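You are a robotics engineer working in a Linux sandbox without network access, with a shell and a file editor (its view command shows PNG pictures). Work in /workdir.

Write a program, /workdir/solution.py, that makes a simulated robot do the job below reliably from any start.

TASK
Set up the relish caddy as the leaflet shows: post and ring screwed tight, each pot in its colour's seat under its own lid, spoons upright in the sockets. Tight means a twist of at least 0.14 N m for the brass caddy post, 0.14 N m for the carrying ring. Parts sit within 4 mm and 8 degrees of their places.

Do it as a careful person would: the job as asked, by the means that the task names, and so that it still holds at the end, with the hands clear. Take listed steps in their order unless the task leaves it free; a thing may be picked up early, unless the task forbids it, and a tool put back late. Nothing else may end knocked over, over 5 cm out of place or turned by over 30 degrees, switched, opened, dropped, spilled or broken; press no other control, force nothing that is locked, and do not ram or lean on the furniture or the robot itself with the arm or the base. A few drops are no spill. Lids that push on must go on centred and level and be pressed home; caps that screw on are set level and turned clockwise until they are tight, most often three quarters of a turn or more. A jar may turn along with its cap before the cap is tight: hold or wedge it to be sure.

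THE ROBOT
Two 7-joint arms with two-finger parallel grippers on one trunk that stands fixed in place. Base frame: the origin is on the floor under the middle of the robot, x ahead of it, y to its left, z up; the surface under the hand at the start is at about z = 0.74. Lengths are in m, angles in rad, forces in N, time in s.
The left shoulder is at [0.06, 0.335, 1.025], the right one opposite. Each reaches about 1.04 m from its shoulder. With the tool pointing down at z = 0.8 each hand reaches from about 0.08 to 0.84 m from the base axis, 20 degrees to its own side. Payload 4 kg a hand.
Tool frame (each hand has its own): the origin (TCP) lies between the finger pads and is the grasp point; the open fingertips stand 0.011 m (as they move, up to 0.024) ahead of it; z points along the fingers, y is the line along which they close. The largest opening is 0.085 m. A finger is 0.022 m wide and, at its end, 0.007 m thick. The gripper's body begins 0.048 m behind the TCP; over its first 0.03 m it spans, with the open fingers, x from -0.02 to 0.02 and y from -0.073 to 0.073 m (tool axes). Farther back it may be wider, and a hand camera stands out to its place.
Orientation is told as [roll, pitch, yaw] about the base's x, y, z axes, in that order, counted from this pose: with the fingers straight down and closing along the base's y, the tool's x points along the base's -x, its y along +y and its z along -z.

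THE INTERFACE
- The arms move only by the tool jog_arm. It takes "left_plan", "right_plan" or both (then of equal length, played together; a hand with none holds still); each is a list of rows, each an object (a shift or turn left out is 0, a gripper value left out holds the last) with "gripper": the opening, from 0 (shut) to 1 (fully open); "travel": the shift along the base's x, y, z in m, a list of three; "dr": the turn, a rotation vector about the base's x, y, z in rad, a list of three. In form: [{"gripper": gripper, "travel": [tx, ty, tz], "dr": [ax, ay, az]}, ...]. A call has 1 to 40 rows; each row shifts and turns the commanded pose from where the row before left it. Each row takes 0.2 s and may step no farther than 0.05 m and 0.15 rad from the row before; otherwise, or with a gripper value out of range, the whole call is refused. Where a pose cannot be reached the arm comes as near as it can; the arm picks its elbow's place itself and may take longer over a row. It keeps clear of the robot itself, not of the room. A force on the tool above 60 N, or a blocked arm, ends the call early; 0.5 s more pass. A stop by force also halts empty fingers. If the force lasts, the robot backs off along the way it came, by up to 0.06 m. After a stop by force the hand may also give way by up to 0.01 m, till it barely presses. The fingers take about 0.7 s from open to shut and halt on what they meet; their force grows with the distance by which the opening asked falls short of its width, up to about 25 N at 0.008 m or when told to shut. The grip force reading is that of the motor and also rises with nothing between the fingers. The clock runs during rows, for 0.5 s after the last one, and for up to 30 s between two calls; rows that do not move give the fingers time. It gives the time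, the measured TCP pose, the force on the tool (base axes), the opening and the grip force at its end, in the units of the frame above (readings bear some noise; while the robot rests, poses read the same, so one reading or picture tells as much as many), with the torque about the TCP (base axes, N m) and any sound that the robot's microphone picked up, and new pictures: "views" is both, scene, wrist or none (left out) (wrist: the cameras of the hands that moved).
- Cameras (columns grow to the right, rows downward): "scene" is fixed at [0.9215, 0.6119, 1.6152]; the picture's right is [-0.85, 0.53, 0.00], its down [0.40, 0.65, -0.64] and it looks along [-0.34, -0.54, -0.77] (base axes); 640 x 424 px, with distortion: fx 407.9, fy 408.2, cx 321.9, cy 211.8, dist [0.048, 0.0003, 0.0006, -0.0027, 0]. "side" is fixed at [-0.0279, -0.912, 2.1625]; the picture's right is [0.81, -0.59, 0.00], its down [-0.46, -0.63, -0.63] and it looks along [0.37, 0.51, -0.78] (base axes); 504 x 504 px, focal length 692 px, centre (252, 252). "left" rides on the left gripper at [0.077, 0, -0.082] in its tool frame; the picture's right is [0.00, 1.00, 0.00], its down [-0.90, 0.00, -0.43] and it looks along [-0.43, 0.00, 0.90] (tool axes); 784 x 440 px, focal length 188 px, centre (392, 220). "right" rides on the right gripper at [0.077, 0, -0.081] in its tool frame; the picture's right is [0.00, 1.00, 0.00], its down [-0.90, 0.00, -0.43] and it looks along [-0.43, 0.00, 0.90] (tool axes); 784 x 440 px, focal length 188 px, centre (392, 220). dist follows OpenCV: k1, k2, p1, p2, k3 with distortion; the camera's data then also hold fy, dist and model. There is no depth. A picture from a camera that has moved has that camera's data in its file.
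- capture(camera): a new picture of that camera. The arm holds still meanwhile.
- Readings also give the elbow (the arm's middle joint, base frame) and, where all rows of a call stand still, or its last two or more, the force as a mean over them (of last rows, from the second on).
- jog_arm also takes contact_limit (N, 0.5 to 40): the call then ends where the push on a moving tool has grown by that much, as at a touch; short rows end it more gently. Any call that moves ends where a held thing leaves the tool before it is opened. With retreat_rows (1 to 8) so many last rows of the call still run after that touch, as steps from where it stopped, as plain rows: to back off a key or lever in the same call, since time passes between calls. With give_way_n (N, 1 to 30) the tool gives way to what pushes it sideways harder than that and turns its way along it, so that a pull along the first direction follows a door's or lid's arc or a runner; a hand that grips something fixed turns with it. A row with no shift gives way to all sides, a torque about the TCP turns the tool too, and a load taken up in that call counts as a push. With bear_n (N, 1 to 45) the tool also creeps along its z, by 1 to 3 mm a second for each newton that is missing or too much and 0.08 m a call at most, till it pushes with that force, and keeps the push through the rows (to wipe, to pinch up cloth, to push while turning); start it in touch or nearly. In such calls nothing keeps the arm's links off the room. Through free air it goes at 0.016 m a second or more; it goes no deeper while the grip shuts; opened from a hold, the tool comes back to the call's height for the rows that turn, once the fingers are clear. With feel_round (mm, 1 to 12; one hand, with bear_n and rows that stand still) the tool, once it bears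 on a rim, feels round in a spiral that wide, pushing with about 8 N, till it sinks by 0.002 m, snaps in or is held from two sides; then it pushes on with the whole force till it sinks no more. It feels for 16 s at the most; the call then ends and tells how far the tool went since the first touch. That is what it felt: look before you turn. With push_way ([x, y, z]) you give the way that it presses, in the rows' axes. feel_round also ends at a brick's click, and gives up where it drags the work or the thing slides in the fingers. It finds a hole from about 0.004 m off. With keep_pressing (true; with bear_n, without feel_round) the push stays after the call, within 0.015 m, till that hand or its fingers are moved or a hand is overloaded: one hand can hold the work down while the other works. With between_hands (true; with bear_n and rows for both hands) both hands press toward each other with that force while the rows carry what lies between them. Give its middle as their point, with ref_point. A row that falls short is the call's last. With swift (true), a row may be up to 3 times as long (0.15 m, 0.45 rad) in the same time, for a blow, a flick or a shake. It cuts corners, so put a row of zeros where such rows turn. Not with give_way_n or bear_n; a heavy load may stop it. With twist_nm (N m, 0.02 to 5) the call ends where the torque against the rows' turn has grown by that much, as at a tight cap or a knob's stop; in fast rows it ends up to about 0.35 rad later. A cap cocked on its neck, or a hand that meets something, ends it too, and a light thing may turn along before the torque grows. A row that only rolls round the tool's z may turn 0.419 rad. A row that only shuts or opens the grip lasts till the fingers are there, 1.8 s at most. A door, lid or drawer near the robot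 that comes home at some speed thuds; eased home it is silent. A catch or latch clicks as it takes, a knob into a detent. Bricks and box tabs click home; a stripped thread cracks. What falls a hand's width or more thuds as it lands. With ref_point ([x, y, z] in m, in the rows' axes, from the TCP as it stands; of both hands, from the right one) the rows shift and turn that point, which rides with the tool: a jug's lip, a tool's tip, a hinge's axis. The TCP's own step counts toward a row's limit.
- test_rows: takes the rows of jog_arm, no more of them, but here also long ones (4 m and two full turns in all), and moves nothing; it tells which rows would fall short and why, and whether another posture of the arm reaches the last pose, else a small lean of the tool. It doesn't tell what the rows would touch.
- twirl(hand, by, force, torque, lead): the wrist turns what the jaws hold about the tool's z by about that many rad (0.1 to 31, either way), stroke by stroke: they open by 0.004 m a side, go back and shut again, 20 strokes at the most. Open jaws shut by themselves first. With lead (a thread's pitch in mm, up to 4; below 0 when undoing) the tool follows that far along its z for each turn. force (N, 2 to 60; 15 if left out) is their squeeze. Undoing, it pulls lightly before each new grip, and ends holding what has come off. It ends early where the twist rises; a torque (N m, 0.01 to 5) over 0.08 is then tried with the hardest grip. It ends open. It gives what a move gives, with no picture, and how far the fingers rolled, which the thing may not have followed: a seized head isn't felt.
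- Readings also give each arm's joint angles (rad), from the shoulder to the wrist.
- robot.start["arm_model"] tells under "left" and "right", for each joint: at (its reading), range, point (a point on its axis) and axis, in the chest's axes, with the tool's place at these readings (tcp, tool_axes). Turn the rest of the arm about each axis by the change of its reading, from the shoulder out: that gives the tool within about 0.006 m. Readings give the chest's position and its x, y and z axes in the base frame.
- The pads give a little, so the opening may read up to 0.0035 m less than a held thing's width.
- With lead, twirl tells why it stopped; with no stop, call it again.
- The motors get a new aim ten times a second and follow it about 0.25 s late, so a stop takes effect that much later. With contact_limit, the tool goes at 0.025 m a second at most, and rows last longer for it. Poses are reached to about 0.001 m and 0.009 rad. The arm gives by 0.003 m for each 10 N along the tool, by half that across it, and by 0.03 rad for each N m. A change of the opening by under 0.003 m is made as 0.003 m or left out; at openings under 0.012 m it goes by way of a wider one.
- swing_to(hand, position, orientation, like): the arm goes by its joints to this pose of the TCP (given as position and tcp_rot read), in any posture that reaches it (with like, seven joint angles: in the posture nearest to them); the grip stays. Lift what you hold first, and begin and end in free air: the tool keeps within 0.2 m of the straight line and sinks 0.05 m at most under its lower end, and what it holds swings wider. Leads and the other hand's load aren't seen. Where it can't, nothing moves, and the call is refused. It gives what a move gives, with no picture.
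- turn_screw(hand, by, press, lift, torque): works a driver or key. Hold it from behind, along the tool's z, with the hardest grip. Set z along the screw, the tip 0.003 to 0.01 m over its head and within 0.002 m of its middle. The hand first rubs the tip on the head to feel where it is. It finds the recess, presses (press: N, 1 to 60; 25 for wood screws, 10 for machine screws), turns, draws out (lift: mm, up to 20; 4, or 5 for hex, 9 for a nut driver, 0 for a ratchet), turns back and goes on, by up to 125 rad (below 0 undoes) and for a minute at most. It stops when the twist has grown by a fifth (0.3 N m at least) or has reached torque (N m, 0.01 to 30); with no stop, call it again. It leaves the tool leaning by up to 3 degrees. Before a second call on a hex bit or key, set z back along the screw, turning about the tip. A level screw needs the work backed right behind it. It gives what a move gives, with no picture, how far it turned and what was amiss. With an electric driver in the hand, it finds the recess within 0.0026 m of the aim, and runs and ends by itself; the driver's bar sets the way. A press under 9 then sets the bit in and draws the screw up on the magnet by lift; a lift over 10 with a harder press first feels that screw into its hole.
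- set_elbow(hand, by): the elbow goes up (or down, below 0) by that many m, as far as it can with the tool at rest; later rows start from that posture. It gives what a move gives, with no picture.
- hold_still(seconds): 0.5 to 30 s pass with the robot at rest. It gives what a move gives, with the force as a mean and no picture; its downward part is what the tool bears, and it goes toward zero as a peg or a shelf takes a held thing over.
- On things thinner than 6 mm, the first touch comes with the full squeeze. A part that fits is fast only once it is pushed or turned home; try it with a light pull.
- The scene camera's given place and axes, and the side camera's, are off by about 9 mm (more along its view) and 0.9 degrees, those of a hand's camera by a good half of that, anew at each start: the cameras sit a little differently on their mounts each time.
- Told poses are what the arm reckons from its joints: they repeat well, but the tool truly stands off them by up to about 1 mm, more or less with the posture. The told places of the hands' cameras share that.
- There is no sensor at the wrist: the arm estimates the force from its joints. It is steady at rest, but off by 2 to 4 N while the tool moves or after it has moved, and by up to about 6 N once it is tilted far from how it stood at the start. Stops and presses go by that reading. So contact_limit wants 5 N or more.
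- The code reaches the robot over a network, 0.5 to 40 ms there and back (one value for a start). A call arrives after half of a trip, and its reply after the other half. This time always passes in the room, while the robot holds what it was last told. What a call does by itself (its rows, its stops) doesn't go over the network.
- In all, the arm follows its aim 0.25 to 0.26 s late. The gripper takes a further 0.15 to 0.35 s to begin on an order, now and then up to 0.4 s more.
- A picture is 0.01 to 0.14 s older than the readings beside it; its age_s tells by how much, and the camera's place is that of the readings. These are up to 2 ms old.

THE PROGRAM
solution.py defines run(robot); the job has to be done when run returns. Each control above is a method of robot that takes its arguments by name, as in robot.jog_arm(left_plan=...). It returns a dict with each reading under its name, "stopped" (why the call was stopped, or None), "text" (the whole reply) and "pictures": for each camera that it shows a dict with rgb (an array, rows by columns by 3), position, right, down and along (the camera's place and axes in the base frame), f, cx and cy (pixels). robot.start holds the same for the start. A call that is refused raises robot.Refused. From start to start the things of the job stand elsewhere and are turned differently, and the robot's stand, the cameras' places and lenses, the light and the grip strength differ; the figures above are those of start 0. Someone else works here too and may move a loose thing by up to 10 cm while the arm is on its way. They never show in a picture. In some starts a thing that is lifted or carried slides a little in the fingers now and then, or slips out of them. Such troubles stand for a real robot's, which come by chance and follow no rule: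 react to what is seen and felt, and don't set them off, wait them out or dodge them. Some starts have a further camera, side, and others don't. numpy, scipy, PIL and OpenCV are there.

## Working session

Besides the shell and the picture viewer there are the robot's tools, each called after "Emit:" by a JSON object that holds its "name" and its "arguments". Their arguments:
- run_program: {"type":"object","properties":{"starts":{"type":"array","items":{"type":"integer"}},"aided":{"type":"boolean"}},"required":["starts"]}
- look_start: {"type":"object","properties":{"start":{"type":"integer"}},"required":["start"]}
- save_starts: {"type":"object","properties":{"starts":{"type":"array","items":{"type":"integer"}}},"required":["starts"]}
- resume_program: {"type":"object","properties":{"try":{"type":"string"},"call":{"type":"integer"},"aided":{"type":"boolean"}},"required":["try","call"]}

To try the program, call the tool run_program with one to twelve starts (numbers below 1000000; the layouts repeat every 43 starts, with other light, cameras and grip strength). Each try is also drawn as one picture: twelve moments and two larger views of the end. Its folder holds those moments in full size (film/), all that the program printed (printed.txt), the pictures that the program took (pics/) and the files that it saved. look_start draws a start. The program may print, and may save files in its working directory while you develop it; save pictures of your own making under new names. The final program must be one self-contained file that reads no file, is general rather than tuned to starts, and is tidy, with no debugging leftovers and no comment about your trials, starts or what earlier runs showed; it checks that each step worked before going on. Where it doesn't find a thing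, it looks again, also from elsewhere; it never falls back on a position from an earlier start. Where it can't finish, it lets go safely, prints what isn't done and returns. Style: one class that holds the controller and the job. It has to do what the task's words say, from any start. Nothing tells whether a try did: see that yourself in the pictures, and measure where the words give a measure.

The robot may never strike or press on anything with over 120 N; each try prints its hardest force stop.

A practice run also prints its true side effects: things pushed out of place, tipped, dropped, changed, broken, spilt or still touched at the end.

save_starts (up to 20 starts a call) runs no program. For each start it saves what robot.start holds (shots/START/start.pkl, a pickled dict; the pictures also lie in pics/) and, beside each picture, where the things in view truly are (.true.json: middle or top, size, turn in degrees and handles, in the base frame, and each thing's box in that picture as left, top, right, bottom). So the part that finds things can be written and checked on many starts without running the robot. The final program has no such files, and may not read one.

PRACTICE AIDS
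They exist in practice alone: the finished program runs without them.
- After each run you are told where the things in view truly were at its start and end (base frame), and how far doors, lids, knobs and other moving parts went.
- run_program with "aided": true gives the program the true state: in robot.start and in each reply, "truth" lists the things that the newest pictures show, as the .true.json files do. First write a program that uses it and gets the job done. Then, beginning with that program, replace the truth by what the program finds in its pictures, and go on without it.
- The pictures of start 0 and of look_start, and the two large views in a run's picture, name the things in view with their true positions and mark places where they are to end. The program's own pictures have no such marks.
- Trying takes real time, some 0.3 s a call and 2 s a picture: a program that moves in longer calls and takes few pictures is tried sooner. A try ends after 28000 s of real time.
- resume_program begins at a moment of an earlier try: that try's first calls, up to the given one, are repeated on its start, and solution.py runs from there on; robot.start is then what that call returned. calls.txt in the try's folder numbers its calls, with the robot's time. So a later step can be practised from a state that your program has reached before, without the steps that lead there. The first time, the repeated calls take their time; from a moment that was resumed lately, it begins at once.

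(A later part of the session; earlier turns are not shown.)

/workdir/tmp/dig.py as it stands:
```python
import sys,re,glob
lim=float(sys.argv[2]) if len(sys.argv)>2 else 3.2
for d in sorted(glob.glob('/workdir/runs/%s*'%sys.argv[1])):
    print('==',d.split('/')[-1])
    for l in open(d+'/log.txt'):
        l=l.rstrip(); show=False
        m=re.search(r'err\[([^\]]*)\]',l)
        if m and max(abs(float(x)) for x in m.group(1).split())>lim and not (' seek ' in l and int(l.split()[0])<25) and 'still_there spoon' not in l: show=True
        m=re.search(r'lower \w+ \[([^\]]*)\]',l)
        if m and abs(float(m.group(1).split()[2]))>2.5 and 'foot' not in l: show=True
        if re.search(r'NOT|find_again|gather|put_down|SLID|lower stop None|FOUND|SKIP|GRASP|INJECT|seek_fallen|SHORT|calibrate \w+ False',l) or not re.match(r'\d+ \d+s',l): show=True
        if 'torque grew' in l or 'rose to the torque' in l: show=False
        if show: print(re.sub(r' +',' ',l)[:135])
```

Emit:
{"name": "run_program", "arguments": {"starts": [3,4,5,7], "aided": true}}

```text
start 3: the program ran to its end; ended at 99 s after 50 calls; force stops 0; side effects: none; picture: runs/018_start3/film.png
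truly, at the start (base frame, m): caddy foot middle [0.68, 0.13, 0.773], turned -84.0 degrees; caddy turntable middle [0.615, 0.442, 0.761], turned -55.0 degrees; red relish pot middle [0.628, -0.182, 0.771], turned -89.0 degrees; red pot lid middle [0.537, -0.108, 0.759], turned -89.0 degrees; green relish pot middle [0.626, -0.03, 0.771], turned -89.0 degrees; green pot lid middle [0.54, -0.26, 0.759], turned -89.0 degrees; yellow relish pot middle [0.63, -0.258, 0.771], turned -89.0 degrees; yellow pot lid middle [0.536, -0.032, 0.759], turned -89.0 degrees; blue relish pot middle [0.627, -0.106, 0.771], turned -89.0 degrees; blue pot lid middle [0.539, -0.184, 0.759], turned -89.0 degrees; relish spoon middle [0.709, -0.053, 0.793], turned -89.0 degrees; relish spoon middle [0.71, -0.113, 0.793], turned -89.0 degrees; relish spoon middle [0.711, -0.173, 0.793], turned -89.0 degrees; relish spoon middle [0.712, -0.233, 0.793], turned -89.0 degrees; brass caddy post middle [0.689, 0.292, 0.791], turned -90.0 degrees; carrying ring middle [0.539, 0.292, 0.771], turned -90.0 degrees
truly, at the end (base frame, m): caddy foot middle [0.68, 0.13, 0.773], turned -84.0 degrees; caddy turntable middle [0.615, 0.442, 0.761], turned -55.0 degrees; red relish pot middle [0.628, -0.182, 0.771], turned -89.0 degrees; red pot lid middle [0.537, -0.108, 0.759], turned -89.0 degrees; green relish pot middle [0.626, -0.03, 0.771], turned -89.0 degrees; green pot lid middle [0.54, -0.26, 0.759], turned -89.0 degrees; yellow relish pot middle [0.63, -0.258, 0.771], turned -89.0 degrees; yellow pot lid middle [0.536, -0.032, 0.759], turned -89.0 degrees; blue relish pot middle [0.627, -0.106, 0.771], turned -89.0 degrees; blue pot lid middle [0.539, -0.184, 0.759], turned -89.0 degrees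; relish spoon middle [0.709, -0.053, 0.793], turned -89.0 degrees; relish spoon middle [0.71, -0.113, 0.793], turned -89.0 degrees; relish spoon middle [0.711, -0.173, 0.793], turned -89.0 degrees; relish spoon middle [0.712, -0.233, 0.793], turned -89.0 degrees; brass caddy post middle [0.689, 0.292, 0.791], turned -90.0 degrees; carrying ring middle [0.539, 0.292, 0.771], turned -90.0 degrees
Stopped: the right camera could not be calibrated
Not done: foot, turntable, post, ring, yellow pot, blue pot, red pot, green pot, yellow lid, blue lid, red lid, green lid, spoon 1, spoon 2, spoon 3, spoon 4, spoon rack
real 101 cpu 15 MB 203

start 4: the program ran to its end; ended at 563 s after 195 calls; force stops 0; side effects: cd handle is still touched; picture: runs/018_start4/film.png
truly, at the start (base frame, m): caddy foot middle [0.588, 0.142, 0.773], turned 56.0 degrees; caddy turntable middle [0.617, 0.462, 0.761], turned -56.0 degrees; red relish pot middle [0.628, -0.205, 0.771], turned -89.0 degrees; red pot lid middle [0.536, -0.131, 0.759], turned -89.0 degrees; green relish pot middle [0.625, -0.053, 0.771], turned -89.0 degrees; green pot lid middle [0.539, -0.283, 0.759], turned -89.0 degrees; yellow relish pot middle [0.629, -0.281, 0.771], turned -89.0 degrees; yellow pot lid middle [0.535, -0.055, 0.759], turned -89.0 degrees; blue relish pot middle [0.626, -0.129, 0.771], turned -89.0 degrees; blue pot lid middle [0.538, -0.207, 0.759], turned -89.0 degrees; relish spoon middle [0.708, -0.076, 0.793], turned -89.0 degrees; relish spoon middle [0.709, -0.136, 0.793], turned -89.0 degrees; relish spoon middle [0.71, -0.196, 0.793], turned -89.0 degrees; relish spoon middle [0.711, -0.256, 0.793], turned -89.0 degrees; brass caddy post middle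 [0.689, 0.311, 0.791], turned -91.0 degrees; carrying ring middle [0.539, 0.314, 0.771], turned -91.0 degrees
truly, at the end (base frame, m): caddy foot middle [0.485, 0.172, 0.773], turned 40.0 degrees; caddy turntable middle [0.485, 0.172, 0.777], turned -80.0 degrees; red relish pot middle [0.628, -0.205, 0.771], turned -89.0 degrees; red pot lid middle [0.536, -0.131, 0.759], turned -89.0 degrees; green relish pot middle [0.625, -0.053, 0.771], turned -89.0 degrees; green pot lid middle [0.539, -0.283, 0.759], turned -89.0 degrees; yellow relish pot middle [0.629, -0.281, 0.771], turned -89.0 degrees; yellow pot lid middle [0.535, -0.055, 0.759], turned -89.0 degrees; blue relish pot middle [0.626, -0.129, 0.771], turned -89.0 degrees; blue pot lid middle [0.538, -0.207, 0.759], turned -89.0 degrees; relish spoon middle [0.708, -0.076, 0.793], turned -89.0 degrees; relish spoon middle [0.709, -0.136, 0.793], turned -89.0 degrees; relish spoon middle [0.71, -0.196, 0.793], turned -89.0 degrees; relish spoon middle [0.711, -0.256, 0.793], turned -89.0 degrees; brass caddy post middle [0.485, 0.172, 0.847], turned 129.0 degrees; carrying ring middle [0.521, -0.27, 0.962], turned -31.0 degrees
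Stopped: there is no place to put the ring down
Trouble while putting down: there is no place to put the ring down
Not done: ring, yellow pot, blue pot, red pot, green pot, yellow lid, blue lid, red lid, green lid, spoon 1, spoon 2, spoon 3, spoon 4
real 991 cpu 394 MB 265

start 5: the program ran to its end; ended at 887 s after 263 calls; force stops 0; side effects: none; picture: runs/018_start5/film.png
truly, at the start (base frame, m): caddy foot middle [0.597, 0.135, 0.773], turned -103.0 degrees; caddy turntable middle [0.648, 0.458, 0.761], turned -52.0 degrees; red relish pot middle [0.676, -0.181, 0.771], turned -93.0 degrees; red pot lid middle [0.589, -0.101, 0.759], turned -93.0 degrees; green relish pot middle [0.683, -0.029, 0.771], turned -93.0 degrees; green pot lid middle [0.582, -0.253, 0.759], turned -93.0 degrees; yellow relish pot middle [0.672, -0.257, 0.771], turned -93.0 degrees; yellow pot lid middle [0.593, -0.025, 0.759], turned -93.0 degrees; blue relish pot middle [0.679, -0.105, 0.771], turned -93.0 degrees; blue pot lid middle [0.586, -0.177, 0.759], turned -93.0 degrees; relish spoon middle [0.764, -0.057, 0.793], turned -93.0 degrees; relish spoon middle [0.761, -0.117, 0.793], turned -93.0 degrees; relish spoon middle [0.758, -0.177, 0.793], turned -93.0 degrees; relish spoon middle [0.755, -0.237, 0.793], turned -93.0 degrees; brass caddy post middle [0.731, 0.312, 0.791], turned -87.0 degrees; carrying ring middle [0.581, 0.304, 0.771], turned -87.0 degrees
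truly, at the end (base frame, m): caddy foot middle [0.598, 0.133, 0.773], turned -103.0 degrees; caddy turntable middle [0.598, 0.133, 0.777], turned 127.0 degrees; red relish pot middle [0.676, -0.181, 0.771], turned -93.0 degrees; red pot lid middle [0.589, -0.101, 0.759], turned -93.0 degrees; green relish pot middle [0.683, -0.029, 0.771], turned -93.0 degrees; green pot lid middle [0.582, -0.253, 0.759], turned -93.0 degrees; yellow relish pot middle [0.672, -0.257, 0.771], turned -93.0 degrees; yellow pot lid middle [0.593, -0.025, 0.759], turned -93.0 degrees; blue relish pot middle [0.679, -0.105, 0.771], turned -93.0 degrees; blue pot lid middle [0.586, -0.177, 0.759], turned -93.0 degrees; relish spoon middle [0.764, -0.057, 0.793], turned -93.0 degrees; relish spoon middle [0.761, -0.117, 0.793], turned -93.0 degrees; relish spoon middle [0.758, -0.177, 0.793], turned -93.0 degrees; relish spoon middle [0.755, -0.237, 0.793], turned -93.0 degrees; brass caddy post middle [0.598, 0.133, 0.847], turned -62.0 degrees; carrying ring middle [0.614, 0.248, 0.75], turned 78.0 degrees
Stopped: the ring does not go into its place
Not done: ring, yellow pot, blue pot, red pot, green pot, yellow lid, blue lid, red lid, green lid, spoon 1, spoon 2, spoon 3, spoon 4
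real 1358 cpu 558 MB 264

start 7: the program ran to its end; ended at 602 s after 248 calls; force stops 0; side effects: none; picture: runs/018_start7/film.png
truly, at the start (base frame, m): caddy foot middle [0.639, 0.166, 0.773], turned 72.0 degrees; caddy turntable middle [0.618, 0.482, 0.761], turned -53.0 degrees; red relish pot middle [0.625, -0.14, 0.771], turned -91.0 degrees; red pot lid middle [0.537, -0.062, 0.759], turned -91.0 degrees; green relish pot middle [0.629, 0.012, 0.771], turned -91.0 degrees; green pot lid middle [0.533, -0.214, 0.759], turned -91.0 degrees; yellow relish pot middle [0.623, -0.216, 0.771], turned -91.0 degrees; yellow pot lid middle [0.539, 0.014, 0.759], turned -91.0 degrees; blue relish pot middle [0.627, -0.064, 0.771], turned -91.0 degrees; blue pot lid middle [0.535, -0.138, 0.759], turned -91.0 degrees; relish spoon middle [0.711, -0.014, 0.793], turned -91.0 degrees; relish spoon middle [0.709, -0.074, 0.793], turned -91.0 degrees; relish spoon middle [0.708, -0.134, 0.793], turned -91.0 degrees; relish spoon middle [0.706, -0.194, 0.793], turned -91.0 degrees; brass caddy post middle [0.697, 0.334, 0.791], turned -88.0 degrees; carrying ring middle [0.547, 0.33, 0.771], turned -88.0 degrees
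truly, at the end (base frame, m): caddy foot middle [0.639, 0.166, 0.773], turned 71.0 degrees; caddy turntable middle [0.639, 0.166, 0.777], turned -50.0 degrees; red relish pot middle [0.625, -0.14, 0.771], turned -91.0 degrees; red pot lid middle [0.537, -0.062, 0.759], turned -91.0 degrees; green relish pot middle [0.629, 0.012, 0.771], turned -91.0 degrees; green pot lid middle [0.533, -0.214, 0.759], turned -91.0 degrees; yellow relish pot middle [0.623, -0.216, 0.771], turned -91.0 degrees; yellow pot lid middle [0.539, 0.014, 0.759], turned -91.0 degrees; blue relish pot middle [0.627, -0.064, 0.771], turned -91.0 degrees; blue pot lid middle [0.535, -0.138, 0.759], turned -91.0 degrees; relish spoon middle [0.711, -0.014, 0.793], turned -91.0 degrees; relish spoon middle [0.709, -0.074, 0.793], turned -91.0 degrees; relish spoon middle [0.708, -0.134, 0.793], turned -91.0 degrees; relish spoon middle [0.706, -0.194, 0.793], turned -91.0 degrees; brass caddy post middle [0.617, 0.482, 0.791], turned -63.0 degrees; carrying ring middle [0.547, 0.33, 0.771], turned -93.0 degrees
Stopped: the post does not go into its place
Not done: post, ring, yellow pot, blue pot, red pot, green pot, yellow lid, blue lid, red lid, green lid, spoon 1, spoon 2, spoon 3, spoon 4
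real 1011 cpu 376 MB 265
```

```bash
cd /workdir; grep -E "calib|seek" runs/018_start3/log.txt | cut -c1-120 | sed -n '1,10p;18p;27p'; python3 tmp/dig.py 018_start7
```

```text
5 11s      seek yellow pot ok 0.67/0.94/1.00 err[-5.3 -5.1 0.5]
5 11s      seek blue pot ok 0.55/0.86/1.00 err[-2.5 -2.1 0.5]
5 11s      seek red pot ok 0.64/0.99/1.00 err[-3.4 -3.9 0.5]
5 11s      seek green pot ok 0.71/0.94/1.00 err[-2.6 -0.5 0.5]
5 11s      seek yellow lid ok 0.71/0.80/0.46 err[88.4 -229.2 0.0]
5 11s      seek blue lid ok 0.66/0.88/1.00 err[-5.0 -0.8 0.0]
5 11s      seek red lid ok 0.74/0.80/0.42 err[87.5 -76.7 0.0]
5 11s      seek green lid ok 0.61/0.80/0.42 err[82.7 227.7 0.0]
17 33s calibrate right False [0.0 0.0 0.0] [0. 0. 0.]  err[-2.5 -2.1 0.5]
21 40s      seek yellow pot ok 0.66/0.98/1.00 d0.3 err[-5.6 -4.9 0.5]
33 62s calibrate right False [0.0 0.0 0.0] [0. 0. 0.]  err[-2.3 -1.9 0.5]
49 91s calibrate right False [0.0 0.0 0.0] [0. 0. 0.]  err[-2.2 -1.9 0.5]
== 018_start7
41 106s INJECT drop turntable [631.7 264.0 888.1] 12 22
43 109s find_again turntable
47 113s seek_fallen turntable NOT 0.28/0.61/0.93 err[2.0 -2.4 -3.9] tilt 20.4/true 21 dyaw 1.4
51 146s seek_fallen turntable ok 0.73/1.00/1.00 err[-0.9 0.0 0.0] tilt 21.2/true 21 dyaw 0.2
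55 180s seek_fallen turntable ok 0.45/1.00/0.98 err[-0.6 -0.4 -2.1] tilt 21.2/true 21 dyaw 1.6
55 180s FOUND turntable [599.4 363.6 792.9] fallen cpu 297
57 207s gather turntable
61 221s GRASP turntable left True 0.0279 yaw 299 tilt -1 z 0.8098
62 222s put_down
67 239s find_again turntable
71 243s seek_fallen turntable ok 0.76/1.00/1.00 err[-0.6 0.8 0.6] dyaw -0.5
71 243s FOUND turntable [616.4 482.8 761.5] standing cpu 305
105 301s INJECT drop post [669.1 252.3 894.1] 18 40
107 304s find_again post
111 311s seek_fallen post ok 0.61/0.99/1.00 err[0.2 0.7 0.2] tilt 93.7/true 94
115 344s seek_fallen post ok 0.58/0.99/1.00 err[0.5 0.6 0.2] tilt 94.2/true 94
115 344s FOUND post [648.5 306.6 759.2] fallen cpu 365
115 344s gather post
119 361s GRASP post left True 0.0256 yaw 121 tilt -45 z 0.7700
120 362s put_down
124 376s find_again post
128 381s seek_fallen post ok 0.73/0.99/1.00 err[-1.5 0.9 0.3]
128 381s FOUND post [617.5 482.9 791.0] standing cpu 366
 | 137 jog_arm left hand out of reach, approached as far as the arm can: row 28 (row 28: joint 6, 7 at its end (1 is at the shoulder); 
137 397s SHORT left [7.0 -95.6 -16.0] [0.628, 1.398, 2.018, 1.22, 1.58, -2.051, -3.06] o 0.0256
137 397s put_down
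141 409s find_again post
145 412s seek_fallen post ok 0.70/0.99/1.00 err[-1.3 0.0 0.5]
145 412s FOUND post [616.7 482.0 791.0] standing cpu 367
 | 154 jog_arm left hand out of reach, approached as far as the arm can: row 28 (row 28: joint 6, 7 at its end (1 is at the shoulder); 
154 428s SHORT left [6.6 -95.8 -15.4] [0.635, 1.384, 1.986, 1.213, 1.611, -2.026, -3.061] o 0.0256
154 428s put_down
158 440s find_again post
162 443s seek_fallen post ok 0.71/0.99/1.00 err[-1.3 0.3 0.0]
162 443s FOUND post [617.7 482.3 791.0] standing cpu 369
 | 171 jog_arm left hand out of reach, approached as far as the arm can: row 28 (row 28: joint 7 at its end (1 is at the shoulder); sho
171 459s SHORT left [6.4 -95.3 -16.0] [0.654, 1.325, 1.881, 1.211, 1.705, -1.948, -3.06] o 0.0252
171 459s put_down
175 470s find_again post
179 474s seek_fallen post ok 0.70/0.99/1.00 err[-1.2 0.4 -0.1]
179 474s FOUND post [616.8 482.4 791.0] standing cpu 370
 | 188 jog_arm left hand out of reach, approached as far as the arm can: row 28 (row 28: joint 6, 7 at its end (1 is at the shoulder); 
188 490s SHORT left [7.9 -95.7 -15.4] [0.632, 1.4, 2.016, 1.22, 1.587, -2.051, -3.058] o 0.0256
188 490s put_down
192 501s find_again post
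196 505s seek_fallen post ok 0.69/0.99/1.00 err[-1.3 0.5 -0.2]
196 505s FOUND post [617.7 482.5 791.0] standing cpu 372
 | 205 jog_arm left hand out of reach, approached as far as the arm can: row 28 (row 28: joint 7 at its end (1 is at the shoulder); sho
205 520s SHORT left [6.8 -95.6 -15.4] [0.641, 1.365, 1.951, 1.208, 1.642, -2.004, -3.056] o 0.0256
205 520s put_down
209 532s find_again post
213 535s seek_fallen post ok 0.71/0.99/1.00 err[-0.8 1.1 0.7]
213 535s FOUND post [617.2 482.1 791.0] standing cpu 373
 | 222 jog_arm left hand out of reach, approached as far as the arm can: row 28 (row 28: joint 6, 7 at its end (1 is at the shoulder); 
222 550s SHORT left [8.0 -96.4 -15.7] [0.63, 1.4, 2.019, 1.222, 1.581, -2.053, -3.06] o 0.0256
222 550s put_down
226 562s find_again post
230 565s seek_fallen post ok 0.71/0.99/1.00 err[-1.5 0.4 0.0]
230 565s FOUND post [617.5 481.4 791.0] standing cpu 374
 | 239 jog_arm left hand out of reach, approached as far as the arm can: row 28 (row 28: joint 6, 7 at its end (1 is at the shoulder); 
239 581s SHORT left [6.6 -95.5 -15.7] [0.628, 1.4, 2.021, 1.213, 1.58, -2.053, -3.06] o 0.0252
239 581s put_down
243 589s find_again post
247 597s seek_fallen post ok 0.69/0.99/1.00 err[-1.0 0.5 0.7]
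247 597s FOUND post [616.0 482.5 791.0] standing cpu 376
```

```bash
cd /workdir; python3 tmp/dig.py 018_start4 | cut -c1-130;  python3 tmp/dig.py 018_start5 | cut -c1-130 | head -70
```

```text
== 018_start4
41 106s INJECT drop turntable [600.4 291.0 888.6] 10 22
43 109s find_again turntable
47 113s seek_fallen turntable ok 0.42/0.81/1.00 err[-1.0 0.8 0.0] tilt 18.1/true 18 dyaw 0.1
51 146s seek_fallen turntable ok 0.70/1.00/0.97 err[-0.4 1.0 -0.1] tilt 18.2/true 18 dyaw 0.1
51 146s FOUND turntable [605.6 374.0 790.9] fallen cpu 207
53 161s track foot NOT 0.06/0.31/0.93 d10.9 err[79.7 -36.8 0.5]
53 161s find_again foot
59 169s gather turntable
63 177s GRASP turntable left True 0.028 yaw 32 tilt -15 z 0.8078
64 179s put_down
68 188s find_again turntable
72 192s seek_fallen turntable ok 0.73/0.96/1.00 err[-0.7 0.7 0.5] dyaw -0.2
72 192s FOUND turntable [616.3 462.7 761.5] standing cpu 215
 | 103 jog_arm heard: thud
103 250s INJECT drop post [620.3 267.5 894.2] 14 40
105 253s find_again post
109 259s seek_fallen post ok 0.56/0.99/1.00 err[-0.5 0.0 0.3] tilt 86.5/true 87
113 292s seek_fallen post ok 0.56/0.96/1.00 err[-0.5 0.2 0.7] tilt 87.8/true 87
113 292s FOUND post [617.5 336.2 757.7] fallen cpu 263
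113 292s gather post
117 309s GRASP post left True 0.0255 yaw 105 tilt -45 z 0.7707
118 310s put_down
119 318s SLID post [-2.4 -1.1 -0.5] tilt 0 at [0.619, 0.463, 0.827]
122 323s find_again post
126 329s seek_fallen post ok 0.60/0.99/1.00 err[-0.5 0.8 -0.3] tilt 0.6/true 0
126 329s FOUND post [617.5 463.8 791.0] standing cpu 283
156 403s measure_load ring NOT 0.45/0.98/0.22 d0.4 err[-0.1 1.2 0.8] dyaw -1.1
 | 157 jog_arm heard: thud
157 408s INJECT drop ring [515.3 239.2 962.5] 21 36
159 410s find_again ring
163 419s seek_fallen ring ok 0.46/0.99/0.39 err[-11.7 -125.7 -21.7] tilt 3.2/true 0 dyaw 41.2
167 445s seek_fallen ring ok 0.48/0.72/0.42 err[-6.6 -131.4 -29.4] tilt 2.7/true 0 dyaw 56.5
167 445s FOUND ring [511.4 115.6 768.0] standing cpu 311
167 445s gather ring
172 459s put_down
 | 173 jog_arm stopped in row 4 (left hand): the held thing left the tool; the commanded pose is now the measured one
173 460s SHORT left [106.2 348.2 -62.7] [0.093, 0.679, -0.581, 1.527, 0.401, 1.061, 1.171] o 0.0
175 463s find_again ring
179 468s seek_fallen ring NOT 0.45/0.97/0.30 err[121.3 -164.1 17.2] tilt 108.5/true 97 dyaw -11.1
183 497s seek_fallen ring ok 0.54/0.99/1.00 err[0.2 -0.4 2.1] tilt 96.8/true 97 dyaw 0.1
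187 531s seek_fallen ring ok 0.59/0.96/1.00 err[0.4 0.4 1.9] tilt 93.3/true 97 dyaw -0.1
187 531s FOUND ring [418.4 303.4 747.9] fallen cpu 394
187 531s gather ring
193 554s GRASP ring right True 0.0441 yaw -158 tilt -45 z 0.7628
194 555s put_down
194 555s put_down
== 018_start5
41 104s INJECT drop turntable [619.5 273.8 888.6] 11 23
43 106s find_again turntable
47 110s seek_fallen turntable ok 0.70/0.96/1.00 err[1.0 1.1 0.6] tilt 21.0/true 21 dyaw 0.2
51 143s seek_fallen turntable ok 0.72/1.00/0.94 err[1.0 1.3 0.2] tilt 20.9/true 21 dyaw 0.3
51 143s FOUND turntable [636.0 343.3 795.2] fallen cpu 107
53 158s gather turntable
57 172s GRASP turntable left True 0.028 yaw 301 tilt 0 z 0.8118
58 174s put_down
62 185s find_again turntable
66 193s seek_fallen turntable ok 0.49/1.00/1.00 err[0.5 1.4 0.6] dyaw -2.8
66 193s FOUND turntable [648.5 459.4 761.5] standing cpu 253
 | 97 jog_arm heard: thud
97 274s INJECT drop post [656.3 210.5 894.9] 21 40
99 276s find_again post
103 284s seek_fallen post ok 0.56/0.99/1.00 err[-0.2 0.9 1.8] tilt 87.1/true 87
107 317s seek_fallen post ok 0.56/0.99/1.00 err[0.3 1.3 1.3] tilt 85.5/true 87
107 317s FOUND post [714.3 240.3 753.3] fallen cpu 309
107 317s gather post
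111 330s GRASP post left True 0.0256 yaw 21 tilt 0 z 0.7765
112 331s put_down
116 343s find_again post
120 351s seek_fallen post ok 0.59/0.99/1.00 err[0.5 1.3 1.1] tilt 86.8/true 87
120 351s FOUND post [650.5 459.3 757.1] fallen cpu 330
120 351s gather post
124 385s GRASP post left True 0.0259 yaw 195 tilt -45 z 0.7702
125 387s put_down
130 402s find_again post
134 407s seek_fallen post ok 0.66/0.99/1.00 err[-0.1 1.7 -0.3]
134 407s FOUND post [648.9 459.7 791.0] standing cpu 350
164 484s INJECT drop ring [599.1 136.0 961.5] 32 36
166 486s find_again ring
171 498s seek_fallen ring ok 0.61/0.87/0.73 err[-0.7 -2.2 3.1] tilt 81.9/true 84 dyaw -25.8
175 531s seek_fallen ring ok 0.62/0.99/1.00 err[0.5 1.0 -0.5] tilt 88.7/true 84 dyaw 1.1
175 531s FOUND ring [614.5 249.0 749.5] fallen cpu 396
175 531s gather ring
180 548s GRASP ring left False 0.0 yaw 169 tilt -41 z 0.7957
182 551s find_again ring
186 559s seek_fallen ring ok 0.60/0.99/1.00 err[0.4 1.1 0.9] tilt 84.8/true 84 dyaw 1.3
186 559s FOUND ring [614.4 249.1 750.9] fallen cpu 416
186 559s gather ring
190 590s GRASP ring left False 0.0 yaw 169 tilt -43 z 0.7909
192 593s find_again ring
196 601s seek_fallen ring ok 0.61/0.99/1.00 err[0.4 0.9 0.2] tilt 88.4/true 84 dyaw 1.5
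196 601s FOUND ring [614.4 248.9 750.2] fallen cpu 436
196 601s gather ring
201 633s GRASP ring left False 0.0 yaw 169 tilt -46 z 0.7954
203 636s find_again ring
207 645s seek_fallen ring ok 0.57/0.99/0.99 err[0.5 0.9 3.5] tilt 96.0/true 84 dyaw 7.1
207 645s FOUND ring [614.5 248.9 753.5] fallen cpu 456
207 645s gather ring
212 678s GRASP ring left False 0.0 yaw 175 tilt -44 z 0.7911
214 681s find_again ring
218 690s seek_fallen ring ok 0.63/0.99/1.00 err[0.7 1.3 0.4] tilt 88.5/true 84 dyaw 0.8
218 690s FOUND ring [614.7 249.3 750.4] fallen cpu 477
218 690s gather ring
223 723s GRASP ring left False 0.0 yaw 169 tilt -46 z 0.7950
225 725s find_again ring
229 734s seek_fallen ring ok 0.61/0.99/1.00 err[0.6 1.1 0.0] tilt 88.9/true 84 dyaw 1.3
229 734s FOUND ring [614.6 249.1 750.0] fallen cpu 497
229 734s gather ring
234 766s GRASP ring left False 0.0 yaw 169 tilt -46 z 0.7948
236 768s find_again ring
240 777s seek_fallen ring ok 0.59/0.93/1.00 err[0.7 1.5 -1.5] tilt 90.9/true 84 dyaw -0.2
240 777s FOUND ring [614.7 249.5 748.5] fallen cpu 517
240 777s gather ring
245 809s GRASP ring left False 0.0 yaw 168 tilt -44 z 0.7905
247 811s find_again ring
251 819s seek_fallen ring ok 0.64/0.99/1.00 err[0.7 1.1 -0.2] tilt 88.3/true 84 dyaw 0.7
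251 819s FOUND ring [614.7 249.1 749.8] fallen cpu 538
```

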